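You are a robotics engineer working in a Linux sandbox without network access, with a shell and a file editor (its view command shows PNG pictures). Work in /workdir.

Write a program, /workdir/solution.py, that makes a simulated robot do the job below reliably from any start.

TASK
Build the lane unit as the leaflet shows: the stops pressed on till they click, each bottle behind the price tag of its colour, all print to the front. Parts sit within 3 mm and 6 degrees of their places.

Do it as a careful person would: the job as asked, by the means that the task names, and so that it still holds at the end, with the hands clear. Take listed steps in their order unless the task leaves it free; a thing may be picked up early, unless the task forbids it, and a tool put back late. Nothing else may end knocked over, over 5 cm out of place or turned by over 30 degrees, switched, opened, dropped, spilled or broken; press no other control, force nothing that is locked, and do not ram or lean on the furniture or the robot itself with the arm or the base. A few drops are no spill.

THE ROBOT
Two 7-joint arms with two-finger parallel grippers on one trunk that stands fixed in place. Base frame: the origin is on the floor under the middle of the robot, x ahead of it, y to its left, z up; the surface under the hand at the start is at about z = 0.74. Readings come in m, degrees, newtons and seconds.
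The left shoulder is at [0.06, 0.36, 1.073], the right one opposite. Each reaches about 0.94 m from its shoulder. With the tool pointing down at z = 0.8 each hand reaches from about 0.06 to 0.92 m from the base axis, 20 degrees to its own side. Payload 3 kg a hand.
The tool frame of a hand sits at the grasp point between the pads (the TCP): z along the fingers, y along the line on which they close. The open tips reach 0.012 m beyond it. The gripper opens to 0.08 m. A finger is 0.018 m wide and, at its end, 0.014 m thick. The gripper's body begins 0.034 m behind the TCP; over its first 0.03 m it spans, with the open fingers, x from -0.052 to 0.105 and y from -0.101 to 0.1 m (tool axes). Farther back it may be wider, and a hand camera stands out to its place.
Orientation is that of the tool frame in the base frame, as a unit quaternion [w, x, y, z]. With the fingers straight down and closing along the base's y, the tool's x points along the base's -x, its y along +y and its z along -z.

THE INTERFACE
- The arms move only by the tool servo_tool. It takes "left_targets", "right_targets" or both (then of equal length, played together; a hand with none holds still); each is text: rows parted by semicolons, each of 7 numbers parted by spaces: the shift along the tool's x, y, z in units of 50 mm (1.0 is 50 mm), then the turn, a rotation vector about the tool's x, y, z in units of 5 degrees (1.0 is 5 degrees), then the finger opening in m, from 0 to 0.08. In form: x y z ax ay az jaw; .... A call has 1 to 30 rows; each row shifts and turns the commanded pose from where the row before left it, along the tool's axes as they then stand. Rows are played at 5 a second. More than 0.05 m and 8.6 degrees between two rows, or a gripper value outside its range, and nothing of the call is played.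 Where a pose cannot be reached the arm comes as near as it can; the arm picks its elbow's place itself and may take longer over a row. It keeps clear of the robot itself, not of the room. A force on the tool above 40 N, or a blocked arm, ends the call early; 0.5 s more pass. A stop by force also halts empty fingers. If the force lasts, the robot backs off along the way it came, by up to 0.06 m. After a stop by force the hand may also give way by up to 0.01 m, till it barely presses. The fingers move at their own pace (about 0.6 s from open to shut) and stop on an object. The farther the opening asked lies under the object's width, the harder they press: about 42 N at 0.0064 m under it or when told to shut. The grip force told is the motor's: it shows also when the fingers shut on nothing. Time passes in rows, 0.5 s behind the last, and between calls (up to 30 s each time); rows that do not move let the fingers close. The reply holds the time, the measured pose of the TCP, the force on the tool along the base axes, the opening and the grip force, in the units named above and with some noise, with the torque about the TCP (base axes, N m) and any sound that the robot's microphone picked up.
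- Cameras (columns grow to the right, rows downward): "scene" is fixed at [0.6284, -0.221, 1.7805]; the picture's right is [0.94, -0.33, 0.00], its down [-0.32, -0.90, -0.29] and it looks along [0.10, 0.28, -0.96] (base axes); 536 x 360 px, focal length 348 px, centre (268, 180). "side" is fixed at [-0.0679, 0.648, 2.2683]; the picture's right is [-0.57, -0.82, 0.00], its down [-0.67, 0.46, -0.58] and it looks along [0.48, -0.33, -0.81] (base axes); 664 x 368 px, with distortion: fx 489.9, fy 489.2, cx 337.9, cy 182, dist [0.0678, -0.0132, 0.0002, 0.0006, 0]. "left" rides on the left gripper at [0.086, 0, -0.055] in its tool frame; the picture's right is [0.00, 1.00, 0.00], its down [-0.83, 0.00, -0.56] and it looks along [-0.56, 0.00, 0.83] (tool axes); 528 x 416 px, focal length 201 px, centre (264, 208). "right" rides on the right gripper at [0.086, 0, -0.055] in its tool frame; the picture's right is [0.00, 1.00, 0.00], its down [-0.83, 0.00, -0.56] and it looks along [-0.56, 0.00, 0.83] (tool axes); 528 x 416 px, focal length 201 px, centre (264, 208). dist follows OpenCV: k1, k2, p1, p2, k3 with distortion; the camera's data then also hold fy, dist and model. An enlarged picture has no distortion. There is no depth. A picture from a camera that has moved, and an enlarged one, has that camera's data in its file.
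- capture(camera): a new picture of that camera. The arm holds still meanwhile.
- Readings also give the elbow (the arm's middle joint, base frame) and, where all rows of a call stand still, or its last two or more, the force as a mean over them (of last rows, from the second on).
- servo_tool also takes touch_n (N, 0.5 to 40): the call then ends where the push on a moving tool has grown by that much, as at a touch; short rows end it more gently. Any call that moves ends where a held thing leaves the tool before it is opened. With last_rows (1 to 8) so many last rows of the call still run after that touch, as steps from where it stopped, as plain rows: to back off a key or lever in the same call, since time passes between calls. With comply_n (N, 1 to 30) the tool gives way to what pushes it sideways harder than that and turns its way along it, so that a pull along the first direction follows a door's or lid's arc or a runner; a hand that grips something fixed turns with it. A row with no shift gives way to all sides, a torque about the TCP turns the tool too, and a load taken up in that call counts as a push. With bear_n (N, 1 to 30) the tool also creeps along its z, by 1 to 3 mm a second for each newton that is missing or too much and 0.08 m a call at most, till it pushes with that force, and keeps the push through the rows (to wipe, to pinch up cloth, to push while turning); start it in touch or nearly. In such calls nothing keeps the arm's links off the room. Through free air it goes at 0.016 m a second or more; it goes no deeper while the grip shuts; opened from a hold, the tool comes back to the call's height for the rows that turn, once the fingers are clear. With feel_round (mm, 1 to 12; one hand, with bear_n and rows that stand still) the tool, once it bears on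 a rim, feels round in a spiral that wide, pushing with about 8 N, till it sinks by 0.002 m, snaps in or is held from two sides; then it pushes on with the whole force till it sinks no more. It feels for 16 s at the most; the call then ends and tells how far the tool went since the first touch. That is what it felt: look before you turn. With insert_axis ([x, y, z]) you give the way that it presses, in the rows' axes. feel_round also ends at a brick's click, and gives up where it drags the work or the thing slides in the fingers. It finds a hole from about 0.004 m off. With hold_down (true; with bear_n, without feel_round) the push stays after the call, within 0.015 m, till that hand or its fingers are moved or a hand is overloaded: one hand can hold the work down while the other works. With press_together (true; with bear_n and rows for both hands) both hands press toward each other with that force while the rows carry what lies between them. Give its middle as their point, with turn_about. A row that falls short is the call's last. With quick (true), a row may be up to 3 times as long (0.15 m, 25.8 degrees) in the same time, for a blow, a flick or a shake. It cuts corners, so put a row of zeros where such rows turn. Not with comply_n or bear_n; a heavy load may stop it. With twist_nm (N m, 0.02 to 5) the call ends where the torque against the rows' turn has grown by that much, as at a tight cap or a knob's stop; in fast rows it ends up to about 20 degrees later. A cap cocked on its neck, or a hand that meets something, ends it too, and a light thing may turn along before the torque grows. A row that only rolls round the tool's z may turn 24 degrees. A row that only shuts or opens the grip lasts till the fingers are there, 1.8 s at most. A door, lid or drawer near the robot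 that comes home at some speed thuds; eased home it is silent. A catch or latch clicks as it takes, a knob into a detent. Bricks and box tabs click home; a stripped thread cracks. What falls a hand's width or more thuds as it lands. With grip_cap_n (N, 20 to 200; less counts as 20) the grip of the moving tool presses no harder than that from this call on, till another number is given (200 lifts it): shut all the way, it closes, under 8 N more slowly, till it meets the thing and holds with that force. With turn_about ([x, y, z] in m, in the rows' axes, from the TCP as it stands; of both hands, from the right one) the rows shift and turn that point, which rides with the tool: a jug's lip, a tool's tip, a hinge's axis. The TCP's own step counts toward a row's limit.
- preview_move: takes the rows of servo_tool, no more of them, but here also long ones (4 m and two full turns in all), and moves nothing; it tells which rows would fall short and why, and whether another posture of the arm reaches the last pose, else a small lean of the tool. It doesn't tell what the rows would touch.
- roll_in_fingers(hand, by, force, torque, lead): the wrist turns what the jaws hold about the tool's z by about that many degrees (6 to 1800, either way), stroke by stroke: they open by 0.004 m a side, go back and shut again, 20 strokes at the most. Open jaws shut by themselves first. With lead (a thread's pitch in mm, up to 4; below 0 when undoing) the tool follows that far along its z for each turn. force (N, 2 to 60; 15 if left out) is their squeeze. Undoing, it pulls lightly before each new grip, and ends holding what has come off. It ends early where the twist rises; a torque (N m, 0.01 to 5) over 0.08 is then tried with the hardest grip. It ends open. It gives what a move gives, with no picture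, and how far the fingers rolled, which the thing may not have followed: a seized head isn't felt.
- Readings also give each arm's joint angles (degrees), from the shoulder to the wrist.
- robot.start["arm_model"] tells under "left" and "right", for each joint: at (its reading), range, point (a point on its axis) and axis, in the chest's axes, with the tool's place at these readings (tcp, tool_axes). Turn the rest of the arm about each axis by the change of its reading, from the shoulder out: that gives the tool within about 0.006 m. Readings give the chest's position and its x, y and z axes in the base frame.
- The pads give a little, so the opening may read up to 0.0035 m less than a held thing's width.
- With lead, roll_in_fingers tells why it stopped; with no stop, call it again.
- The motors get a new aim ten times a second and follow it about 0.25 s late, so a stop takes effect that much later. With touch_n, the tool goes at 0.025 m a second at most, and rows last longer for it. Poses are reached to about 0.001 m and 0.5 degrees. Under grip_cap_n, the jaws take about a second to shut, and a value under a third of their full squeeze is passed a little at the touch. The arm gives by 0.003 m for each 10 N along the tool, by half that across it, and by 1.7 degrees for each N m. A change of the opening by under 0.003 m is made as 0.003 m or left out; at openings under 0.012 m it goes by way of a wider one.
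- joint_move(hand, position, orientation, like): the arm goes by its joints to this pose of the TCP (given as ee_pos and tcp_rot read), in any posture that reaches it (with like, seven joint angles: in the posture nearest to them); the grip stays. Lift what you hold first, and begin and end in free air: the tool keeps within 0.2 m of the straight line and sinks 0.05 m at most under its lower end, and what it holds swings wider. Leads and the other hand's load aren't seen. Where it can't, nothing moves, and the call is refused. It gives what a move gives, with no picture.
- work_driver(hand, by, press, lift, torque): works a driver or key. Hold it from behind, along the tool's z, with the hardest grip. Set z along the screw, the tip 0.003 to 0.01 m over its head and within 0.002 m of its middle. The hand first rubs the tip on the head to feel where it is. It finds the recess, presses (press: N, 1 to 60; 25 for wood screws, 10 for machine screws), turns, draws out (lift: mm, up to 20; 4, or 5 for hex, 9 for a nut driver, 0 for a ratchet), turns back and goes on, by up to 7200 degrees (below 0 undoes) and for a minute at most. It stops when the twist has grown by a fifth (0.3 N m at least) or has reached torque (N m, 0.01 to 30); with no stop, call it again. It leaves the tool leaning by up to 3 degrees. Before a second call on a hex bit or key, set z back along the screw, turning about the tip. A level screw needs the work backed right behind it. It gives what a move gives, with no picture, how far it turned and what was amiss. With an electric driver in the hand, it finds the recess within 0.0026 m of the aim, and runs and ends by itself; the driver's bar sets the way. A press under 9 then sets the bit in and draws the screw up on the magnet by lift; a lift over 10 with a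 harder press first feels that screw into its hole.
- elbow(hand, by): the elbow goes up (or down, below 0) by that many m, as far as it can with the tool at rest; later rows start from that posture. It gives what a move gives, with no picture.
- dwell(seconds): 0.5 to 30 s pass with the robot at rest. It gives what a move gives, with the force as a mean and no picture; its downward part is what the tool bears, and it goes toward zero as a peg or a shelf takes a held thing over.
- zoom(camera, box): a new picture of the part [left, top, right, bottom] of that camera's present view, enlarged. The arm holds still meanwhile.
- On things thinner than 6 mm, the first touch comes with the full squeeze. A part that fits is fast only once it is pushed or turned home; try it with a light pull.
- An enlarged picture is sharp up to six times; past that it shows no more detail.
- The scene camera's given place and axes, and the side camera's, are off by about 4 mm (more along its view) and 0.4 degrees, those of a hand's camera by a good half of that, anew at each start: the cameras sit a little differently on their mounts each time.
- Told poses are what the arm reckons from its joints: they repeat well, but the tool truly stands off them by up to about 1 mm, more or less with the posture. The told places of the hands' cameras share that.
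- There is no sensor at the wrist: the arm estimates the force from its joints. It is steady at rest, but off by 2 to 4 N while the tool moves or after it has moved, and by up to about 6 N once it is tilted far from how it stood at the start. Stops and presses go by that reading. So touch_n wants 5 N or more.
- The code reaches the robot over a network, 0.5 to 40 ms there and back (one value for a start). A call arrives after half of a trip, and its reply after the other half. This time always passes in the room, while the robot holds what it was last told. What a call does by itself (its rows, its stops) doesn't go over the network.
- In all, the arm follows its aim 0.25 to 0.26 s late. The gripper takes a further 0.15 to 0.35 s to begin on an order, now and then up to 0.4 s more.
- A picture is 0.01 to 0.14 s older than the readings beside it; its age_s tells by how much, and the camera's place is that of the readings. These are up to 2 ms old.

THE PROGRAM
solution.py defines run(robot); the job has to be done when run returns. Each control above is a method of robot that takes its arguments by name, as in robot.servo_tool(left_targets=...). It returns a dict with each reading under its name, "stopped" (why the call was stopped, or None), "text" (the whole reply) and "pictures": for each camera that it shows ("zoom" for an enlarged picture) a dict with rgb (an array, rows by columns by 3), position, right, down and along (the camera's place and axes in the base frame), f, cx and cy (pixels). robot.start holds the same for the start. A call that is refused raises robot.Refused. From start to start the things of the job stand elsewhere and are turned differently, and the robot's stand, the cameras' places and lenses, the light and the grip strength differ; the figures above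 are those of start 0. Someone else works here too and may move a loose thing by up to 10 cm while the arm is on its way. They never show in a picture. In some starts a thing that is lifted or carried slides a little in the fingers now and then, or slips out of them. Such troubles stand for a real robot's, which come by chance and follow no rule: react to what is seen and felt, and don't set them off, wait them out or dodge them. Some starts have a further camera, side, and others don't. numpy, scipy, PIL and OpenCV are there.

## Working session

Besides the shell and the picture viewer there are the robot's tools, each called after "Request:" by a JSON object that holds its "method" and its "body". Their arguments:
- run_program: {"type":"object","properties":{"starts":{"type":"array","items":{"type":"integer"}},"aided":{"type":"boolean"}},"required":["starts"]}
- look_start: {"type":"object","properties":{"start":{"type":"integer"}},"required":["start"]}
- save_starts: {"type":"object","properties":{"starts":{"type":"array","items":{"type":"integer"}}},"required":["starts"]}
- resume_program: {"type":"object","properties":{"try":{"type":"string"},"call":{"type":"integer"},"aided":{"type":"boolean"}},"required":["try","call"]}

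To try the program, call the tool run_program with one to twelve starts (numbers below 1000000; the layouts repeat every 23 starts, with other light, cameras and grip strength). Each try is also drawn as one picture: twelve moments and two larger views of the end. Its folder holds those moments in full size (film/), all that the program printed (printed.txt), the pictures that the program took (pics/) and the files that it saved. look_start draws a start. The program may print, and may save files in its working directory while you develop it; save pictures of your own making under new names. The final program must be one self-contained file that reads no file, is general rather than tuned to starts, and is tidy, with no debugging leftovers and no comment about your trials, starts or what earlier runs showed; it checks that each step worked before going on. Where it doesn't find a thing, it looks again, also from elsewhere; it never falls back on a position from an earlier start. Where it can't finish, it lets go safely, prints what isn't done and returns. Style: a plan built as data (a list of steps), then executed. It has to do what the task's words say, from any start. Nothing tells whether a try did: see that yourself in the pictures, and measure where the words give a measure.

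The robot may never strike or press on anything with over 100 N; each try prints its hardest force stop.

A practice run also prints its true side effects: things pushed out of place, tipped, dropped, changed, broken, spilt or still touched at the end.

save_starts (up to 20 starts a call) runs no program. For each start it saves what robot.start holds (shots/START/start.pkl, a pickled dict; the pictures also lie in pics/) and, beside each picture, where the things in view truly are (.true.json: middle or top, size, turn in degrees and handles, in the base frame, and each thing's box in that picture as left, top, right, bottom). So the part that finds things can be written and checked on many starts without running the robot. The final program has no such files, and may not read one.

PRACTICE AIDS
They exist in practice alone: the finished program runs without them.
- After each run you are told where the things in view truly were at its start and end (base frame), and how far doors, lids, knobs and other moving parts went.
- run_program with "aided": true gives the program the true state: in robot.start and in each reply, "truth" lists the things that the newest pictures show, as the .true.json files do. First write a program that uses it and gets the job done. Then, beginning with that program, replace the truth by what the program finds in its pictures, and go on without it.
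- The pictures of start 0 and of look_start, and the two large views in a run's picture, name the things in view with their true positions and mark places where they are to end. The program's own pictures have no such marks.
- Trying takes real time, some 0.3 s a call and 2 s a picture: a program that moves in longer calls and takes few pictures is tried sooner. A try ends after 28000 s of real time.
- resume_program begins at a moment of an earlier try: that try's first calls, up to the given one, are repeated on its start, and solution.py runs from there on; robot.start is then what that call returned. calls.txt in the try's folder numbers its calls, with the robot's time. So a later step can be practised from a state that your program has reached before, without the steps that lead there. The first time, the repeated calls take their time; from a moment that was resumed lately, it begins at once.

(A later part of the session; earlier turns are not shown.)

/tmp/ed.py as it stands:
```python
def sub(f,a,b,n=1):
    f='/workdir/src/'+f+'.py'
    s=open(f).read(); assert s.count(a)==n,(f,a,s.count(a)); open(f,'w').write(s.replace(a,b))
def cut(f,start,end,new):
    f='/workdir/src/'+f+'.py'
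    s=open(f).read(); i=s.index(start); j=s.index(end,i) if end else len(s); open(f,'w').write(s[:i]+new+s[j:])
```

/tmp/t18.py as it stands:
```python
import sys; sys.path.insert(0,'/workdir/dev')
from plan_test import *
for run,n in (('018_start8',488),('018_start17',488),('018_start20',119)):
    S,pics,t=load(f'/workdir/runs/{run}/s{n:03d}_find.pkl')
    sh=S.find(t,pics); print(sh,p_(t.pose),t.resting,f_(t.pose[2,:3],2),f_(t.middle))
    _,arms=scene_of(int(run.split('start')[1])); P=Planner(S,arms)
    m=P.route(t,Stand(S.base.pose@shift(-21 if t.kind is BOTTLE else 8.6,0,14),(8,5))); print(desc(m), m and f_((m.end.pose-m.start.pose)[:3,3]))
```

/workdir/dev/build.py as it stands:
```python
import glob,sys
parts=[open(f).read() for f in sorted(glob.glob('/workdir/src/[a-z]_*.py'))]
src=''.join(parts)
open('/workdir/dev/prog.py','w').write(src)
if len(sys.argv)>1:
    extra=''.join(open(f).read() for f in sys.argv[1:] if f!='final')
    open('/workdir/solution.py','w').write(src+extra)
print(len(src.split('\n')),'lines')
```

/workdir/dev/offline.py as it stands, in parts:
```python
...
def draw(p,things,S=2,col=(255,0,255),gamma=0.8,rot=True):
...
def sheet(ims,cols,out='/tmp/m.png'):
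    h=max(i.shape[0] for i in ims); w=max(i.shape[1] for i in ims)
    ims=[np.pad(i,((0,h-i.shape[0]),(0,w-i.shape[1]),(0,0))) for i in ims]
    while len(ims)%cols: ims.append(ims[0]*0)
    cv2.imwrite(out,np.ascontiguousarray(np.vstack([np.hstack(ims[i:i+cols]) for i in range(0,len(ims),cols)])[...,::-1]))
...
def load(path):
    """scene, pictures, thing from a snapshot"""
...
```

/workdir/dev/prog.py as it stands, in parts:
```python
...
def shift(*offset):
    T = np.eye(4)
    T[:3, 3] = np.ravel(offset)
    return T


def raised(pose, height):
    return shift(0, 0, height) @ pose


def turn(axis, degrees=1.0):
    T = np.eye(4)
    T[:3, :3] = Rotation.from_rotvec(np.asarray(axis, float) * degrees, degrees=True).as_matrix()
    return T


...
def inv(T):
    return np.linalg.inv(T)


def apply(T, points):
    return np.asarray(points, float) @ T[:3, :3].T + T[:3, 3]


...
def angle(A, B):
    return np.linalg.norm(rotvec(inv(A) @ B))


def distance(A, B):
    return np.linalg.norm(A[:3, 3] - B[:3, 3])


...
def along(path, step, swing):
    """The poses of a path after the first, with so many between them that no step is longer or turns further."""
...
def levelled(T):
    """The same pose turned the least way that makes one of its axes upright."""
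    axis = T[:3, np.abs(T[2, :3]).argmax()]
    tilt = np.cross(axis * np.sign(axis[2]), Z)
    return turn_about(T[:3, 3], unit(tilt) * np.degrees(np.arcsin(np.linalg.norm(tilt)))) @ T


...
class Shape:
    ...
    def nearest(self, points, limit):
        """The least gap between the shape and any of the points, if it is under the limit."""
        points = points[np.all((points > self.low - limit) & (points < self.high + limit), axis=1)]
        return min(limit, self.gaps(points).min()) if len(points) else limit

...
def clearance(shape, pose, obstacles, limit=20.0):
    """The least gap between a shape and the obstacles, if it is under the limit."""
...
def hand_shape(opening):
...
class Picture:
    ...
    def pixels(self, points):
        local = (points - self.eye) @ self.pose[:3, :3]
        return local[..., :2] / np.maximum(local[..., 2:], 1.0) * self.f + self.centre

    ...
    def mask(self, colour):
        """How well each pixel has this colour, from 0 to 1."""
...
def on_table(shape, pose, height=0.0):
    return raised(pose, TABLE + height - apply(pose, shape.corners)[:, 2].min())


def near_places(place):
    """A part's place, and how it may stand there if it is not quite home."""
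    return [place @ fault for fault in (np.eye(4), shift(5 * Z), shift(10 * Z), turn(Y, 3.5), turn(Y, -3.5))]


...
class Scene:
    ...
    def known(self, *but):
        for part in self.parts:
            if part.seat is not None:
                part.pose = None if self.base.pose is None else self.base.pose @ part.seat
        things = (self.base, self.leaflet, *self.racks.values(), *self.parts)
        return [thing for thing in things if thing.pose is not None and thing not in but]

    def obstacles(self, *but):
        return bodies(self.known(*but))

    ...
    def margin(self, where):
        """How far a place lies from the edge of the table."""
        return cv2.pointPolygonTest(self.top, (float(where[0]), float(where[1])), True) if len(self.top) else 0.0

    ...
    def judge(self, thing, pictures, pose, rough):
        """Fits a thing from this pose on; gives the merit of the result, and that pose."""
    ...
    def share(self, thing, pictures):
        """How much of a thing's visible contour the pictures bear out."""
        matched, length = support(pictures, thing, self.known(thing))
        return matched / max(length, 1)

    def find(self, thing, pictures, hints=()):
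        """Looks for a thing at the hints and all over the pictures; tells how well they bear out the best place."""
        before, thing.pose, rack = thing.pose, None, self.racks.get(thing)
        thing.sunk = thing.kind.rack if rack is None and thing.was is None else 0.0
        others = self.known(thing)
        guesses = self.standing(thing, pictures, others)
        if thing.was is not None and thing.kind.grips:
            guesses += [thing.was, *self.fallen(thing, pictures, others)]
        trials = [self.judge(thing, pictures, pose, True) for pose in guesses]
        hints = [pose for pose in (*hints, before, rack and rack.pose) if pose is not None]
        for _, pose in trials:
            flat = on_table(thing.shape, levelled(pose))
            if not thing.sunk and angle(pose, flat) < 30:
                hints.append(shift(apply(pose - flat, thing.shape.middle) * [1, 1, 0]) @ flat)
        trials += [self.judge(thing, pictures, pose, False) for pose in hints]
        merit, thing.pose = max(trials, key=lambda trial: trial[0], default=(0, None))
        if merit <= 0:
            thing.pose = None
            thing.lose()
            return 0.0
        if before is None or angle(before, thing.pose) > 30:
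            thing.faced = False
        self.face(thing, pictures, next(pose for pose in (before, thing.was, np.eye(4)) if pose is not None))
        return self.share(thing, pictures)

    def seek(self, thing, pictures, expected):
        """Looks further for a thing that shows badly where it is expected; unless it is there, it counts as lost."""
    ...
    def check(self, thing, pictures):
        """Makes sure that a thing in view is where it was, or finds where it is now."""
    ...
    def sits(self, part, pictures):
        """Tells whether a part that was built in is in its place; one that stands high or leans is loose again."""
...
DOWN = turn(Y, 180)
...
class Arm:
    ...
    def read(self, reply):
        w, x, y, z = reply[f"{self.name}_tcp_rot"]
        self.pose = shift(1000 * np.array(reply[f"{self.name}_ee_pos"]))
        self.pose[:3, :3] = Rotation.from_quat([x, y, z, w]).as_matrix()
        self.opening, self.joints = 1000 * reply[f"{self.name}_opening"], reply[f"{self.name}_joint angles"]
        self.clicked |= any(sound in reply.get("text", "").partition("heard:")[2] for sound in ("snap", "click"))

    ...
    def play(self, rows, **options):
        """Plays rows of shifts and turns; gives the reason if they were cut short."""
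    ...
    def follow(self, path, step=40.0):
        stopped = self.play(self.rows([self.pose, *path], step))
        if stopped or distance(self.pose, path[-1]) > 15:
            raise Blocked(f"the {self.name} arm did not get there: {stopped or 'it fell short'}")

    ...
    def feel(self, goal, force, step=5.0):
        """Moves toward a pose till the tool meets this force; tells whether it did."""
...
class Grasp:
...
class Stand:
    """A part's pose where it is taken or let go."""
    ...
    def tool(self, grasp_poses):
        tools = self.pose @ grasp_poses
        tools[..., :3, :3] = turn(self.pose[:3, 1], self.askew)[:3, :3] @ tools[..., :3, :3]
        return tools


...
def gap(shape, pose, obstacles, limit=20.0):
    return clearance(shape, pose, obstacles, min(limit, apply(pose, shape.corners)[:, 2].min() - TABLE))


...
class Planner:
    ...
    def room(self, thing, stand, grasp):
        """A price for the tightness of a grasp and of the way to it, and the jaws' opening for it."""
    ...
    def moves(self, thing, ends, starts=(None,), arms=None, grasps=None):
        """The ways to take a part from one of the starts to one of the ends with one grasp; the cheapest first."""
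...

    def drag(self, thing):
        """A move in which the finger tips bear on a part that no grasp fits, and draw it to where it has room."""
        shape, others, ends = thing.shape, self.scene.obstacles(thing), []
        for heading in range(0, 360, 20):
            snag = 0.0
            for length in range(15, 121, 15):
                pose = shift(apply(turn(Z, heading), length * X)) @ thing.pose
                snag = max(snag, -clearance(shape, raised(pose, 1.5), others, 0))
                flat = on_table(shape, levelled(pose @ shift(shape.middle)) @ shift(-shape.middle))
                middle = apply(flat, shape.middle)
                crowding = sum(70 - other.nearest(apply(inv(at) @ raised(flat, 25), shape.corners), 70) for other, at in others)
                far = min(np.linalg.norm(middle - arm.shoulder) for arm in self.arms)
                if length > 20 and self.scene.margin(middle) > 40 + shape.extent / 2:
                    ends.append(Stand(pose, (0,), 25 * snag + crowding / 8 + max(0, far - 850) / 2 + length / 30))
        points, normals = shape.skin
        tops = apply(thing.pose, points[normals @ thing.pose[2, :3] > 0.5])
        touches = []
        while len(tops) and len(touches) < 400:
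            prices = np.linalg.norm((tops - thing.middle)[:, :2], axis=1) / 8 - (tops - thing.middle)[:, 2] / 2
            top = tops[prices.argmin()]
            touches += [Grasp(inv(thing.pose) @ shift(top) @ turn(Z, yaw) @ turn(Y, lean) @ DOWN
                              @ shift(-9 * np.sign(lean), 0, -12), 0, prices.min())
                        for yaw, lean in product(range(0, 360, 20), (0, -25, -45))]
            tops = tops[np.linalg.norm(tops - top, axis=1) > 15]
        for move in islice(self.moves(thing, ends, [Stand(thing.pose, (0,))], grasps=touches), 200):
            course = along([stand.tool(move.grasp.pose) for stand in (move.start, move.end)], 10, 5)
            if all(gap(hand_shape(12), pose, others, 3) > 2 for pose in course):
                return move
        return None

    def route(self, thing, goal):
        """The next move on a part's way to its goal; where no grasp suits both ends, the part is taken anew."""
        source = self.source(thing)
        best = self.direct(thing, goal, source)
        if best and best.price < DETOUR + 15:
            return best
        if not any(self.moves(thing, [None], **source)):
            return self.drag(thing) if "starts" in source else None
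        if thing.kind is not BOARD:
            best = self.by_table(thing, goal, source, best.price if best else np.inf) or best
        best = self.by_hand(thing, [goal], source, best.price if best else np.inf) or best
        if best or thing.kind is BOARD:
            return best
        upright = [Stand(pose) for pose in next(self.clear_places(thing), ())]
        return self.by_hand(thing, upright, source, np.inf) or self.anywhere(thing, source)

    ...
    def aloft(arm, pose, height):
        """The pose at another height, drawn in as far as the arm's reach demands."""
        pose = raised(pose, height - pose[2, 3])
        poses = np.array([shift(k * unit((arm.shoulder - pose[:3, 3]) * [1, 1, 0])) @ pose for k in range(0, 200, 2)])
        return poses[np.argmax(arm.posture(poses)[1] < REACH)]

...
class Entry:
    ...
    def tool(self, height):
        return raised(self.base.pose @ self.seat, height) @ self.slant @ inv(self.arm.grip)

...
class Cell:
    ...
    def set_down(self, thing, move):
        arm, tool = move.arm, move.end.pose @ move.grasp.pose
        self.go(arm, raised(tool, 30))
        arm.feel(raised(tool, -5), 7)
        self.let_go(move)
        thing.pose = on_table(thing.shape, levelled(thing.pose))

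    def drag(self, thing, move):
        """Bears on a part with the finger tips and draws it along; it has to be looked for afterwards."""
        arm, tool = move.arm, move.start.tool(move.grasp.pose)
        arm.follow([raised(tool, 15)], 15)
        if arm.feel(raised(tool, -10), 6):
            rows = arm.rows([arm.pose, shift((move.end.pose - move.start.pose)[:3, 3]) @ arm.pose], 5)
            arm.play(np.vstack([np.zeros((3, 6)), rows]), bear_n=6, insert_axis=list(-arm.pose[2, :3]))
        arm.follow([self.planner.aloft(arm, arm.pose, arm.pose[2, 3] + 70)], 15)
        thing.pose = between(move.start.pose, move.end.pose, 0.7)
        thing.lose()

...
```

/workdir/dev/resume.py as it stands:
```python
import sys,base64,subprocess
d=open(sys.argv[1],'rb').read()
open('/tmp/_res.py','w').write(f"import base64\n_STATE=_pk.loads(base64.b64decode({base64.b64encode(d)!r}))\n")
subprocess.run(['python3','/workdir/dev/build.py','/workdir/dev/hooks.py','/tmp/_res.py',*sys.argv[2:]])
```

View /tmp/m.png

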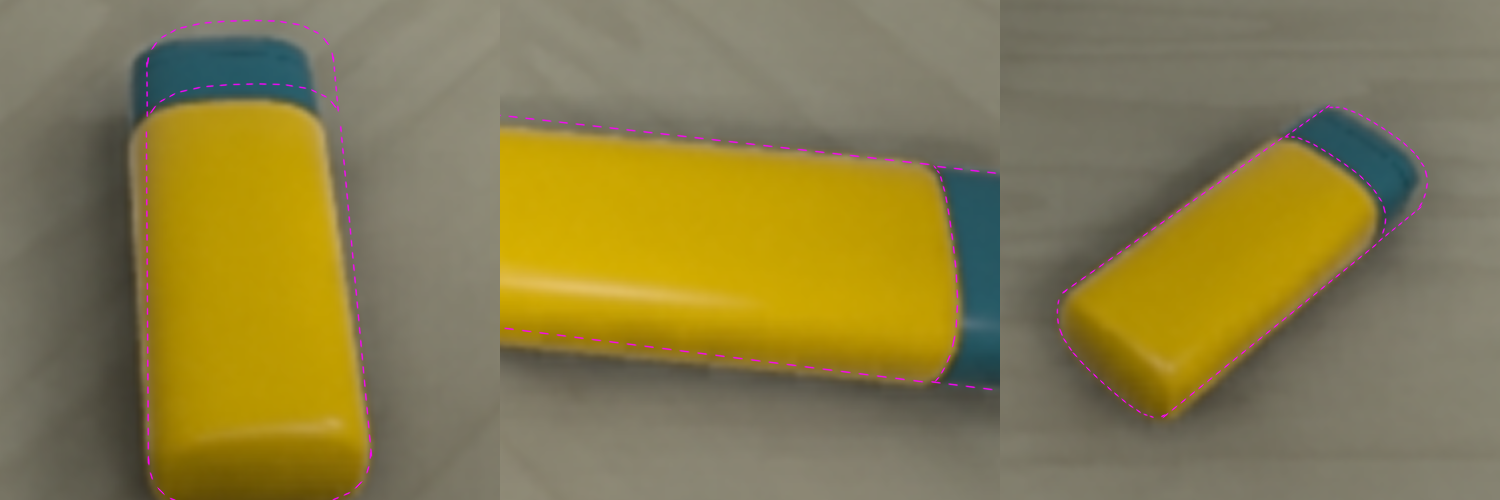

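```bash
cd /workdir && cat > /tmp/e9.py <<'E'
exec(open('/tmp/ed.py').read())
sub('d_scene','''def near_places(place):''','''def laid_flat(shape, pose):
    """The nearest pose in which a shape stands or lies on the table."""
    return on_table(shape, levelled(pose @ shift(shape.middle)) @ shift(-shape.middle))


def near_places(place):''')
cut('d_scene','''        for _, pose in trials:
            flat =''','''        trials += [self.judge(thing, pictures, pose, False)''','''        hints += [laid_flat(thing.shape, pose) for _, pose in trials if not thing.sunk]
''')
sub('d_scene','''        return self.share(thing, pictures)

    def seek''','''        share, flat = self.share(thing, pictures), laid_flat(thing.shape, thing.pose)
        if (not thing.sunk and angle(thing.pose, flat) < 15 and distance(thing.pose, flat) < 8
                and clearance(thing.shape, flat, self.obstacles(thing)) > 4):
            thing.pose = flat
        return share

    def seek''')
cut('f_plan','    def drag(self, thing):','    def route(','''    def drag_ends(self, thing):
        """Where a part could be drawn to, priced by what it may catch on and by how much room it has there."""
        shape, others, ends = thing.shape, self.scene.obstacles(thing), []
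        for heading in range(0, 360, 20):
            snag = 0.0
            for length in range(15, 121, 15):
                pose = shift(apply(turn(Z, heading), length * X)) @ thing.pose
                snag = max(snag, -clearance(shape, raised(pose, 1.5), others, 0))
                corners = apply(raised(laid_flat(shape, pose), 25), shape.corners)
                crowding = sum(70 - other.nearest(apply(inv(at), corners), 70) for other, at in others)
                far = min(np.linalg.norm(corners.mean(0) - arm.shoulder) for arm in self.arms)
                if length > 20 and self.scene.margin(corners.mean(0)) > 40 + shape.extent / 2:
                    ends.append(Stand(pose, (0,), 25 * snag + crowding / 8 + max(0, far - 850) / 2 + length / 30))
        return sorted(ends, key=lambda end: end.price)[:40]

    def drag(self, thing):
        """A move in which the finger tips bear on a part that no grasp fits, and draw it to where it has room."""
        (points, normals), others, touches = thing.shape.skin, self.scene.obstacles(thing), []
        tops = apply(thing.pose, points[normals @ thing.pose[2, :3] > 0.5])
        while len(tops):
            prices = np.linalg.norm((tops - thing.middle)[:, :2], axis=1) / 8 - (tops - thing.middle)[:, 2] / 2
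            top = tops[prices.argmin()]
            touches += [Grasp(inv(thing.pose) @ shift(top) @ turn(Z, yaw) @ turn(Y, -lean) @ DOWN
                              @ shift(9 * np.sign(lean), 0, -12), 0, prices.min())
                        for yaw, lean in product(range(0, 360, 15), (0, 25, 50))]
            tops = tops[np.linalg.norm(tops - top, axis=1) > thing.shape.extent / 4]
        for move in islice(self.moves(thing, self.drag_ends(thing), [Stand(thing.pose, (0,))], grasps=touches), 200):
            course = along([stand.tool(move.grasp.pose) for stand in (move.start, move.end)], 10, 5)
            if all(gap(hand_shape(12), pose, others) > 2 for pose in course):
                return move
        return None

''')
sub('g_cell','thing.pose = on_table(thing.shape, levelled(thing.pose))','thing.pose = laid_flat(thing.shape, thing.pose)')
E
python3 /tmp/e9.py; python3 dev/build.py; time python3 /tmp/t18.py; python3 - <<'E'
import sys; sys.path.insert(0,'/workdir/dev')
from prog import *
T=turn(Y,-50)@DOWN; print(T.round(2)); print(apply(T,[[9,0,12],[-9,0,12]]))
E
```

```text
1956 lines
0.7614807955344153 (893.6 -340.0 753.0)(100.6 -42.1 100.6) True (1.00 -0.00 0.00) (929.4 -376.3 753.0)
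r 102 (3 0 10) w38 lean30 r708 q-120 -> lean70 r618 q60 PASS (0 0 90) w26 (-211.8 255.9 184.3)
0.6153658195541403 (931.0 -163.8 759.0)(87.9 22.6 22.6) True (-0.00 1.00 0.00) (955.6 -208.4 759.0)
NONE None
0.785374659943661 (647.3 177.2 762.2)(94.6 91.6 -52.8) False (-0.84 -0.02 -0.54) (646.0 152.0 746.0)
l 84 (-13 0 22) w34 lean3 r550 q-72 -> lean46 r474 q-40 PASS (-13 0 57) w34 (-45.1 -196.6 194.3)
[[-0.64  0.    0.77  0.  ]
 [ 0.    1.    0.    0.  ]
 [-0.77  0.   -0.64  0.  ]
 [ 0.    0.    0.    1.  ]]
[[  3.40744483   0.         -14.6078513 ]
 [ 14.9776218    0.          -0.81905133]]
real	0m15.916s
user	0m16.690s
sys	0m0.260s
```

```bash
cd /workdir && sed -i 's/turn(Z, yaw) @ turn(Y, -lean) @ DOWN$/turn(Z, yaw) @ turn(Y, lean) @ DOWN/; s/product(range(0, 360, 15), (0, 25, 50))/product(range(0, 360, 15), (0, -25, 25, 50))/' src/f_plan.py && python3 dev/build.py; time python3 /tmp/t18.py; python3 dev/resume.py runs/018_start17/state479.pkl
```

```text
1956 lines
0.7614807955344153 (893.6 -340.0 753.0)(100.6 -42.1 100.6) True (1.00 -0.00 0.00) (929.4 -376.3 753.0)
r 102 (3 0 10) w38 lean30 r708 q-120 -> lean70 r618 q60 PASS (0 0 90) w26 (-211.8 255.9 184.3)
0.6153658195541403 (931.0 -163.8 759.0)(87.9 22.6 22.6) True (-0.00 1.00 0.00) (955.6 -208.4 759.0)
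r 37 (-14 28 -1) w0 lean50 r704 q-125 -> lean50 r603 q-128 via (-91.9 -77.1 0.0)
0.785374659943661 (647.3 177.2 762.2)(94.6 91.6 -52.8) False (-0.84 -0.02 -0.54) (646.0 152.0 746.0)
l 84 (-13 0 22) w34 lean3 r550 q-72 -> lean46 r474 q-40 PASS (-13 0 57) w34 (-45.1 -196.6 194.3)
1956 lines
real	0m16.052s
user	0m16.798s
sys	0m0.292s
```

Request:
{"method": "resume_program", "body": {"try": "018_start17", "call": 479, "aided": true}}

```text
start 17: the program ran to its end; ended at 865 s after 165 calls; force stops 0; side effects: none; picture: runs/021_start17/film.png
truly, at the start (base frame, m): lane divider middle [0.665, 0.437, 0.77], turned -90.0 degrees; lane divider middle [0.665, 0.392, 0.77], turned -90.0 degrees; lane divider middle [0.665, 0.347, 0.77], turned -90.0 degrees; lane divider middle [0.665, 0.302, 0.77], turned -90.0 degrees; front fence middle [0.802, 0.38, 0.764], turned -90.0 degrees; back board middle [0.868, 0.38, 0.821], turned -90.0 degrees; price tag middle [0.745, -0.26, 0.763], turned -90.0 degrees; small shampoo bottle middle [0.923, -0.149, 0.791], turned -60.0 degrees; price tag middle [0.745, -0.11, 0.763], turned -90.0 degrees; small conditioner bottle middle [0.848, -0.307, 0.791], turned -78.0 degrees; price tag middle [0.745, -0.185, 0.763], turned -90.0 degrees; small conditioner bottle middle [0.816, -0.134, 0.791], turned 18.0 degrees; lane stop middle [0.587, 0.008, 0.77], turned -107.0 degrees; lane stop middle [0.679, -0.07, 0.77], turned -126.0 degrees; lane stop middle [0.619, -0.206, 0.77], turned -91.0 degrees; lane unit base middle [0.765, 0.1, 0.755], turned -90.0 degrees
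truly, at the end (base frame, m): lane divider middle [0.777, 0.016, 0.778], turned -90.0 degrees; lane divider middle [0.777, 0.128, 0.778], turned -90.0 degrees; lane divider middle [0.778, 0.186, 0.778], turned -90.0 degrees; lane divider middle [0.777, 0.072, 0.778], turned -91.0 degrees; front fence middle [0.723, 0.1, 0.772], turned -90.0 degrees; back board middle [0.868, 0.38, 0.821], turned -90.0 degrees; price tag middle [0.697, 0.157, 0.771], turned -90.0 degrees; small shampoo bottle middle [0.971, -0.211, 0.759], turned -166.0 degrees; price tag middle [0.697, 0.1, 0.771], turned -91.0 degrees; small conditioner bottle middle [0.743, 0.1, 0.805], turned -91.0 degrees; price tag middle [0.697, 0.045, 0.771], turned -90.0 degrees; small conditioner bottle middle [0.743, 0.043, 0.805], turned -93.0 degrees; lane stop middle [0.773, 0.156, 0.784], turned -90.0 degrees; lane stop middle [0.772, 0.044, 0.784], turned -90.0 degrees; lane stop middle [0.772, 0.1, 0.784], turned -91.0 degrees
green bottle: no grasp suits the part
green bottle: no grasp suits the part
green bottle: no grasp suits the part
green bottle: no grasp suits the part
green bottle: no grasp suits the part
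green bottle: no grasp suits the part
green bottle: no grasp suits the part
green bottle: no grasp suits the part
Not done: green bottle, back board.
```

```bash
cd /workdir && dev/lg 021_start17 479 530 | cut -c1-250
```

```text
[479] ===== green bottle 532s
[481]     l t=643.4 13  (765.8 37.4 1034.4) F (1.2 0.5 -0.9) op 12.5 j (-115 -51 117) 
[484]     r t=646.4 11  (848.5 -236.5 926.5) F (0.2 1.4 2.1) op 0.0 j (-21 53 38) 
[487]     r t=649.4 12  (810.4 -149.0 1016.2) F (-0.1 0.4 1.8) op 0.0 j (2 42 21) 
[488] find bottle/green sup 0.51 e 0.42 len 21.7 (931.0 -163.9 759.0)(87.9 22.6 22.6)   3s TRUTH d(-0.4 -1.6 -0.0) yaw -155.0 tilt 90
[490]     r t=654.7 8  (849.9 -247.3 925.6) F (-0.5 0.8 1.9) op 0.0 j (-13 47 26) 
[491] find bottle/green sup 0.55 e 0.43 len 8.4 (930.9 -163.3 759.0)(87.9 22.8 22.8)   1s TRUTH d(-0.3 -0.9 -0.0) yaw -155.0 tilt 90
[491] ROUTE bottle/green right 37 (-14 28 -1) w0 lean50 r704 q-125 -> lean50 r603 q-128 DRAG (-92 -77) 1s
[493]     l t=659.8 14  (601.3 450.2 1031.7) F (1.5 -0.1 -0.6) op 12.5 j (-109 -43 87) 
[495]     r t=666.5 25  (866.8 -154.8 871.2) F (0.7 0.0 0.2) op 12.1 j (8 55 10) 
[496] check bottle/green sup 0.47 e 0.41 len 6.6 moved (1.5 -0.0 0.3)(0.0 -0.6 -0.0) TRUTH d(0.7 -0.7 -0.0) yaw -155.0 tilt 90
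[498]     r t=668.8 4  (917.8 -168.8 868.9) F (0.4 0.3 0.8) op 12.1 j (6 67 14) 
[499]     r t=670.4 5  (921.1 -168.2 802.8) F (0.4 -0.2 0.9) op 12.1 j (8 78 11) 
[500]     r t=672.5 6 {'touch_n': 6} (920.0 -168.5 779.3) F (1.3 0.1 -0.3) op 12.1 j (8 82 11) stopped in row 6 (right hand): TOUCH
[501]     r t=678.6 28 {'bear_n': 6} (831.4 -244.7 757.1) F (19.1 7.3 7.7) op 12.1 j (12 61 -6) 
[502]     r t=680.1 5  (825.8 -245.8 822.2) F (1.7 1.4 1.4) op 12.1 j (12 51 -6) 
[503] preview right hand would fall short: row 5, 6, 7 (row 5: joint 7 at its end (1 is at the shoulder); short by 0.007 m and 9.0 degrees; another posture of the arm reaches the last 
[504] preview right hand would fall short: row 5, 6, 7 (row 5: joint 7 at its end (1 is at the shoulder); short by 0.009 m and 12.0 degrees; another posture of the arm reaches the last
[505] preview right hand would fall short: row 5, 6, 7 (row 5: joint 7 at its end (1 is at the shoulder); short by 0.013 m and 16.0 degrees; another posture of the arm reaches the last
[507]     r t=687.1 30  (800.1 -150.6 926.0) F (-0.3 0.6 0.5) op 12.1 j (22 43 -6) 
[508]     r t=688.8 6  (794.6 -129.5 926.1) F (0.4 0.0 0.5) op 12.1 j (34 46 -17) 
[511]     r t=692.7 16  (825.0 -269.0 950.5) F (1.1 0.4 1.0) op 12.1 j (-6 45 17) 
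[514]     r t=695.3 10  (800.9 -216.0 950.5) F (0.0 -0.3 1.7) op 12.1 j (8 39 4) 
[515] find bottle/green sup 0.44 e 0.36 len 24.1 (939.7 -166.8 759.0)(88.3 20.7 20.7)   3s TRUTH d(0.4 -1.5 -0.0) yaw -158.0 tilt 90
[517]     r t=700.2 6  (856.0 -251.4 925.9) F (1.0 1.4 0.9) op 12.1 j (-2 45 12) 
[518] find bottle/green sup 0.54 e 0.43 len 8.4 (938.9 -166.0 759.0)(88.2 20.8 20.8)   1s TRUTH d(-0.3 -0.6 -0.0) yaw -158.0 tilt 90
[518] ROUTE bottle/green right 40 (-14 28 -0) w0 lean50 r707 q-151 -> lean50 r595 q-151 DRAG (-113 -41) 0s
[520]     l t=702.6 3  (600.3 449.9 1029.9) F (0.8 1.5 0.2) op 12.5 j (-109 -43 87) 
[522]     r t=708.4 25  (872.5 -172.0 870.8) F (0.9 2.1 1.5) op 12.1 j (11 56 -3) 
[523] check bottle/green sup 0.54 e 0.46 len 6.6 moved (1.1 -0.0 0.9)(-0.0 -0.3 -0.0) TRUTH d(0.8 -1.0 -0.0) yaw -158.0 tilt 90
[525]     r t=710.7 4  (926.7 -172.4 869.0) F (-0.1 1.7 1.9) op 12.1 j (4 69 10) 
[526]     r t=712.2 5  (927.7 -171.9 801.7) F (-0.1 1.5 1.7) op 12.1 j (6 80 8) 
[527]     r t=714.0 6 {'touch_n': 6} (927.3 -172.7 776.5) F (0.3 0.8 3.0) op 12.1 j (6 86 9) 
[528]     r t=715.6 5  (927.3 -173.1 845.7) F (0.3 2.2 0.3) op 12.1 j (5 72 8) 
[529] preview right hand would fall short: row 5, 6, 7 (row 5: joint 7 at its end (1 is at the shoulder); short by 0.033 m and 30.0 degrees; another posture of the arm reaches the last
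[530] preview right hand would fall short: row 4, 5, 6, 7 (row 4: joint 7 at its end (1 is at the shoulder); short by 0.005 m and 5.0 degrees; another posture of the arm reaches the la
```

```bash
cd /workdir && cat > /tmp/e10.py <<'E'
exec(open('/tmp/ed.py').read())
sub('f_plan','''        (points, normals), others, touches = thing.shape.skin, self.scene.obstacles(thing), []
        tops = apply(thing.pose, points[normals @ thing.pose[2, :3] > 0.5])
''','''        shape, up, others, touches = thing.shape, thing.pose[2, :3], self.scene.obstacles(thing), []
        (points, normals), half = shape.skin, shape.high - shape.middle
        inner = (half - np.abs(points - shape.middle) > 0.7 * np.minimum(half, 12)) | (np.abs(up) > 0.6)
        tops = apply(thing.pose, points[(normals @ up > 0.5) & inner.all(axis=1)])
''')
sub('f_plan','> thing.shape.extent / 4]','> shape.extent / 6]')
cut('g_cell','''        arm.follow([raised(tool, 15)], 15)
        if arm.feel(raised(tool, -10), 6):''','''        arm.follow([self.planner.aloft(arm, arm.pose, arm.pose[2, 3] + 70)], 15)
        thing.pose = between''','''        arm.jaw, others = 0, self.scene.obstacles(thing)
        arm.follow([raised(tool, 15)], 15)
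        if arm.feel(raised(tool, -10), 6):
            legs = round(distance(move.start.pose, move.end.pose) / 15)
            leg = shift((move.end.pose - move.start.pose)[:3, 3] / legs)
            for _ in range(legs):
                rows = np.vstack([np.zeros((2, 6)), arm.rows([arm.pose, leg @ arm.pose], 5)])
                if (gap(hand_shape(0), leg @ arm.pose, others) < 1.5
                        or arm.play(rows, bear_n=6, insert_axis=list(-arm.pose[2, :3]))):
                    break
''')
E
python3 /tmp/e10.py; python3 dev/build.py; python3 /tmp/t18.py; python3 dev/resume.py runs/018_start17/state479.pkl
```

```text
1964 lines
0.7614807955344153 (893.6 -340.0 753.0)(100.6 -42.1 100.6) True (1.00 -0.00 0.00) (929.4 -376.3 753.0)
r 102 (3 0 10) w38 lean30 r708 q-120 -> lean70 r618 q60 PASS (0 0 90) w26 (-211.8 255.9 184.3)
0.6153658195541403 (931.0 -163.8 759.0)(87.9 22.6 22.6) True (-0.00 1.00 0.00) (955.6 -208.4 759.0)
r 40 (-3 34 8) w0 lean50 r710 q-152 -> lean50 r611 q-159 via (-91.9 -77.1 0.0)
0.785374659943661 (647.3 177.2 762.2)(94.6 91.6 -52.8) False (-0.84 -0.02 -0.54) (646.0 152.0 746.0)
l 84 (-13 0 22) w34 lean3 r550 q-72 -> lean46 r474 q-40 PASS (-13 0 57) w34 (-45.1 -196.6 194.3)
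1964 lines
```

Request:
{"method": "resume_program", "body": {"try": "018_start17", "call": 479, "aided": true}}

```text
start 17: the program ran to its end; ended at 1014 s after 259 calls; force stops 0; side effects: none; picture: runs/022_start17/film.png
truly, at the start (base frame, m): lane divider middle [0.665, 0.437, 0.77], turned -90.0 degrees; lane divider middle [0.665, 0.392, 0.77], turned -90.0 degrees; lane divider middle [0.665, 0.347, 0.77], turned -90.0 degrees; lane divider middle [0.665, 0.302, 0.77], turned -90.0 degrees; front fence middle [0.802, 0.38, 0.764], turned -90.0 degrees; back board middle [0.868, 0.38, 0.821], turned -90.0 degrees; price tag middle [0.745, -0.26, 0.763], turned -90.0 degrees; small shampoo bottle middle [0.923, -0.149, 0.791], turned -60.0 degrees; price tag middle [0.745, -0.11, 0.763], turned -90.0 degrees; small conditioner bottle middle [0.848, -0.307, 0.791], turned -78.0 degrees; price tag middle [0.745, -0.185, 0.763], turned -90.0 degrees; small conditioner bottle middle [0.816, -0.134, 0.791], turned 18.0 degrees; lane stop middle [0.587, 0.008, 0.77], turned -107.0 degrees; lane stop middle [0.679, -0.07, 0.77], turned -126.0 degrees; lane stop middle [0.619, -0.206, 0.77], turned -91.0 degrees; lane unit base middle [0.765, 0.1, 0.755], turned -90.0 degrees
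truly, at the end (base frame, m): lane divider middle [0.776, 0.016, 0.778], turned -90.0 degrees; lane divider middle [0.777, 0.128, 0.778], turned -90.0 degrees; lane divider middle [0.778, 0.186, 0.778], turned -90.0 degrees; lane divider middle [0.777, 0.072, 0.778], turned -91.0 degrees; front fence middle [0.723, 0.1, 0.772], turned -90.0 degrees; back board middle [0.831, 0.099, 0.829], turned -91.0 degrees; price tag middle [0.697, 0.157, 0.771], turned -90.0 degrees; small shampoo bottle middle [0.744, 0.155, 0.805], turned -90.0 degrees; price tag middle [0.697, 0.1, 0.771], turned -91.0 degrees; small conditioner bottle middle [0.743, 0.1, 0.805], turned -91.0 degrees; price tag middle [0.697, 0.045, 0.771], turned -90.0 degrees; small conditioner bottle middle [0.743, 0.043, 0.805], turned -93.0 degrees; lane stop middle [0.773, 0.156, 0.784], turned -90.0 degrees; lane stop middle [0.772, 0.044, 0.784], turned -90.0 degrees; lane stop middle [0.772, 0.1, 0.784], turned -91.0 degrees
The lane unit is built.
```

```bash
cd /workdir && dev/lg 022_start17 | grep -v -e felt -e register -e preview | cut -c1-175 | tail -42; dev/lg 022_start17 497 512 | cut -c1-150
```

```text
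[531] check bottle/green sup 0.75 e 0.59 len 5.5 moved (-0.0 -1.8 0.3)(-0.1 0.0 0.0) TRUTH d(-1.1 0.1 -0.0) yaw -164.0 tilt 90
[547] find bottle/green sup 0.31 e 0.25 len 16.6 (907.5 -150.1 753.0)(-55.8 -76.9 -55.8)   4s TRUTH d(-0.4 0.4 -0.0) yaw -162.0 tilt 90
[547] ROUTE bottle/green right 26 (27 -11 60) w0 lean50 r690 q-117 -> lean50 r623 q-118 DRAG (-57 -48) 0s
[550] check bottle/green sup 0.67 e 0.57 len 5.4 moved (-0.0 1.8 -0.6)(0.6 0.0 0.0) TRUTH d(1.0 0.2 -0.0) yaw -162.0 tilt 90
[573] find bottle/green sup 0.46 e 0.35 len 16.5 (847.5 -198.3 753.0)(-55.6 -77.0 -55.6)   4s TRUTH d(-0.6 0.1 -0.0) yaw -162.0 tilt 90
[573] ROUTE bottle/green right 3 (28 3 52) w0 lean25 r651 q0 -> lean25 r650 q-11 DRAG (21 -118) 0s
[576] check bottle/green sup 0.77 e 0.62 len 5.5 moved (-0.0 -0.9 0.3)(0.2 0.0 0.0) TRUTH d(-1.7 0.0 -0.0) yaw -162.0 tilt 90
[596] find bottle/green sup 0.40 e 0.30 len 16.6 (868.7 -314.5 753.0)(-55.9 -76.9 -55.9)   4s TRUTH d(-0.1 -0.0 -0.0) yaw -162.0 tilt 90
[596] ROUTE bottle/green right 69 (6 0 97) w38 lean30 r708 q95 -> lean60 r654 q-47 via 2s
[599] check bottle/green sup 0.59 e 0.56 len 5.4 moved (-0.0 0.8 1.7)(0.6 0.0 -0.0) TRUTH d(-0.3 1.7 -0.0) yaw -162.0 tilt 90
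[612] ROUTE bottle/green left 13 (0 0 90) w26 lean25 r663 q21 -> lean25 r608 q-83 final 0s
[617] find bottle/green sup 0.40 e 0.33 len 6.1 (627.1 -241.6 740.0)(-0.0 0.0 54.0) UNFACED  1s TRUTH d(6.1 -2.6 0.0) yaw -32.0 tilt 0
[617] check bottle/green LOST moved None 
[628] find bottle/green sup 0.60 e 0.51 len 20.5 (620.6 -239.3 740.0)(-0.0 -0.0 58.6)   4s TRUTH d(-0.4 -0.3 0.0) yaw -32.0 tilt 0
[628] ROUTE bottle/green left 13 (0 0 90) w26 lean25 r662 q20 -> lean25 r608 q-83 final 0s
[633] check bottle/green sup 0.52 e 0.37 len 5.1 moved (1.1 -0.5 -0.0)(-0.0 -0.0 0.5) TRUTH d(0.6 0.4 -0.0) yaw -32.0 tilt 0
[649] in_hand bottle/green sup 0.71 e 0.71 len 10.7 slid (0.6 -0.4 -0.4)(1.3 0.2 1.3) on base (-21.5 55.1 84.0)(0.2 0.4 -1.9) 
[656] sits bottle/green True sup 0.15 e 0.19 len 8.4 ->  (-18.5 55.0 14.4)(0.4 -1.0 -2.1) TRUTH d(0.3 0.3 -0.1) yaw -90.0 tilt 0
[656] ===== back board 220s
[656] ROUTE board/teal left 57 (0 20 136) w4 lean11 r711 q-96 askew-4 -> lean10 r710 q-76 final 0s
[661] check board/teal sup 0.64 e 0.89 len 5.2 moved (-1.3 0.5 -0.0)(0.0 0.0 0.5) TRUTH d(-0.1 1.0 -0.0) yaw -90.0 tilt 0
[672] in_hand board/teal sup 0.74 e 0.80 len 8.6 slid (1.8 0.2 -0.4)(-0.4 0.1 -0.3) on base (67.4 -2.5 48.4)(-5.7 -0.0 0.2) 
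[689] in_hand board/teal sup 0.69 e 0.77 len 8.4 slid (0.2 0.1 0.5)(-0.0 -0.1 -0.2) on base (66.7 1.2 41.8)(-1.5 0.1 0.1) 
[694] in_hand board/teal sup 0.71 e 0.73 len 8.2 slid (-0.4 0.1 -0.0)(0.2 0.0 0.0) on base (65.8 -2.1 43.1)(-6.1 0.4 -0.4) 
[709] in_hand board/teal sup 0.75 e 0.83 len 6.9 slid (-1.4 -0.2 -0.3)(-0.1 0.1 0.3) on base (67.3 -0.3 14.5)(0.2 -0.3 -0.1) 
[717] sits board/teal False sup 0.11 e 0.21 len 7.9 -> sup 0.61 e 0.81 len 8.1 (67.4 -1.2 14.4)(-0.2 -3.0 -0.3) TRUTH d(-0.1 1.1 0.5) yaw -90.0 tilt 3
[725] sits board/teal True sup 0.63 e 0.89 len 8.2 ->  (67.4 -0.1 14.1)(-0.0 0.0 -0.0) TRUTH d(-0.0 1.5 0.1) yaw -91.0 tilt 0
[728] sits board/teal True sup 0.70 e 0.85 len 9.2 ->  (68.0 0.3 14.1)(0.0 -0.2 0.0) TRUTH d(-0.0 1.5 -0.1) yaw -91.0 tilt 0
[736] sits board/teal True sup 0.78 e 0.92 len 7.2 ->  (67.4 -0.0 13.7)(-0.0 0.2 -0.1) TRUTH d(0.5 0.1 -0.9) yaw -91.0 tilt 0
[736] sits fence/pale blue True sup 0.85 e 0.93 len 5.3 ->  (-41.0 -0.2 14.0)(0.1 0.0 0.0) TRUTH d(-0.1 -0.2 -0.7) yaw -90.0 tilt 0
[736] sits bottle/orange True sup 0.38 e 0.36 len 10.9 ->  (-23.6 -58.3 14.3)(-0.8 2.0 -4.0) TRUTH d(-1.4 -0.8 -0.4) yaw -93.0 tilt 0
[736] sits bottle/yellow True sup 0.37 e 0.38 len 11.8 ->  (-23.3 -0.3 15.0)(0.0 1.6 -0.6) TRUTH d(-0.9 -0.5 0.4) yaw -91.0 tilt 0
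[736] sits bottle/green True sup 0.31 e 0.34 len 10.9 ->  (-21.2 55.3 14.2)(0.3 0.7 0.8) TRUTH d(-0.1 -0.2 -0.4) yaw -90.0 tilt 0
[736] sits tag/orange True sup 0.66 e 0.80 len 7.8 ->  (-66.9 -56.6 14.0)(-0.8 -0.1 0.1) TRUTH d(-0.4 -1.1 -0.7) yaw -90.0 tilt 0
[736] sits tag/yellow True sup 0.59 e 0.84 len 7.8 ->  (-67.5 -0.0 14.9)(0.1 0.5 0.0) TRUTH d(-0.4 0.1 0.3) yaw -91.0 tilt 0
[736] sits tag/green True sup 0.60 e 0.60 len 7.8 ->  (-66.8 57.1 13.4)(0.7 -0.8 0.1) TRUTH d(0.4 0.1 -1.2) yaw -90.0 tilt 0
[736] find divider/white sup 0.82 e 0.93 len 4.8 (778.3 184.2 754.2)(-4.7 0.7 -0.2)  ODD 2s TRUTH d(0.6 0.2 0.1) yaw -90.0 tilt 6
[736] sits divider/white True sup 0.08 e 0.37 len 4.7 ->  (13.7 84.7 14.7)(-4.7 0.7 0.3) TRUTH d(0.6 0.2 0.1) yaw -90.0 tilt 6
[736] sits divider/white True sup 0.76 e 0.83 len 3.9 ->  (13.7 28.2 15.0)(0.2 0.3 0.0) TRUTH d(1.0 -0.4 0.4) yaw -90.0 tilt 0
[736] sits divider/white True sup 0.78 e 0.85 len 4.8 ->  (13.1 -84.6 14.6)(-0.6 0.4 -0.2) TRUTH d(0.5 -0.8 -0.1) yaw -90.0 tilt 0
[736] sits divider/white True sup 0.74 e 0.85 len 3.9 ->  (13.1 -28.1 15.0)(-0.2 0.3 -0.3) TRUTH d(-0.0 -0.4 0.3) yaw -91.0 tilt 0
[738] END 340s
[499]     r t=667.9 10  (831.0 -256.5 976.0) F (0.5 1.0 1.2) op 0.0 j (-25 50 42) 
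[500] find bottle/green sup 0.32 e 0.25 len 20.0 (917.6 -136.7 759.0)(-87.6 -24.0 24.0)   4s TRUTH d(-0.4 0.2 -0.0) yaw -154.0 tilt 90
[500] ROUTE bottle/green right 23 (-4 -34 62) w0 lean50 r687 q-139 -> lean50 r621 q-141 DRAG (-57 -48) 1s
[502]     l t=675.5 12  (600.5 450.3 1030.8) F (0.6 0.7 -0.7) op 12.5 j (-21 3 12) 
[504]     r t=680.9 22  (828.6 -85.6 871.9) F (1.2 1.6 2.0) op 12.1 j (5 54 17) 
[505] check bottle/green sup 0.50 e 0.45 len 6.6 moved (0.6 0.0 0.1)(0.0 0.0 -0.0) TRUTH d(0.0 0.6 -0.0) yaw -154.0 tilt 90
[507]     r t=682.5 4  (881.7 -86.3 868.9) F (1.0 0.3 1.9) op 12.1 j (5 65 20) 
[508]     r t=684.0 5  (883.1 -84.4 807.6) F (-0.1 1.4 1.9) op 0.0 j (7 73 17) 
[509]     r t=685.8 6 {'touch_n': 6} (883.0 -85.3 792.2) F (0.0 1.8 2.5) op 0.0 j (8 75 17) stopped in row 6 (right hand): TOUCH
[510]     r t=687.5 6 {'bear_n': 6} (870.8 -93.6 791.9) F (-0.3 2.7 6.4) op 0.0 j (8 71 14) 
[511]     r t=689.3 6 {'bear_n': 6} (859.4 -104.4 787.3) F (1.0 2.1 2.2) op 0.0 j (8 68 12) 
[512]     r t=691.0 6 {'bear_n': 6} (848.1 -114.7 780.9) F (0.6 1.9 1.1) op 0.0 j (8 66 10) 
```

```bash
cd /workdir && cat > /tmp/t20.py <<'E'
import sys; sys.path.insert(0,'/workdir/dev')
from offline import *
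import glob
ims=[]
for f in sorted(glob.glob('/workdir/runs/022_start17/s656_sits*.pkl'))+['/workdir/runs/022_start17/s633_check.pkl']:
    S,pics,t=load(f); S.known()
    if t.seat is not None: S.sits(t,pics)
    else: S.check(t,pics)
    for p in pics:
        k=2 if t.seat is not None else 3
        im=draw(p,[t],k,rot=False); u=(p.pixels(t.middle)*k).astype(int)
        ims.append(np.pad(im,((300,300),(300,300),(0,0)))[u[1]+50:u[1]+550,u[0]+100:u[0]+500][::-1,::-1])
        m=cv2.resize((p.mask('green')*255).astype(np.uint8),None,fx=k,fy=k); ims.append(np.dstack([np.pad(m,300)[u[1]+50:u[1]+550,u[0]+100:u[0]+500]]*3)[::-1,::-1])
sheet(ims,4)
E
python3 /tmp/t20.py; grep -h 'sits divider' runs/018_start17/log.txt | cut -c1-170
```

```text
[134] sits divider/white True sup 0.22 e 0.46 len 7.4 ->  (12.3 83.5 15.3)(-1.3 -1.5 -0.9) TRUTH d(-0.9 -1.4 0.9) yaw -90.0 tilt 5
[164] sits divider/white True sup 0.85 e 0.85 len 7.8 ->  (13.7 27.8 14.2)(-0.1 0.3 -0.0) TRUTH d(0.0 0.3 -0.1) yaw -90.0 tilt 0
[193] sits divider/white True sup 0.87 e 0.87 len 7.8 ->  (13.1 -27.8 14.2)(0.3 0.2 -0.1) TRUTH d(0.7 -0.1 -0.2) yaw -90.0 tilt 0
[226] sits divider/white True sup 0.92 e 0.91 len 7.5 ->  (13.5 -84.2 14.1)(-0.2 0.2 0.0) TRUTH d(-0.1 0.5 0.4) yaw -90.0 tilt 0
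```

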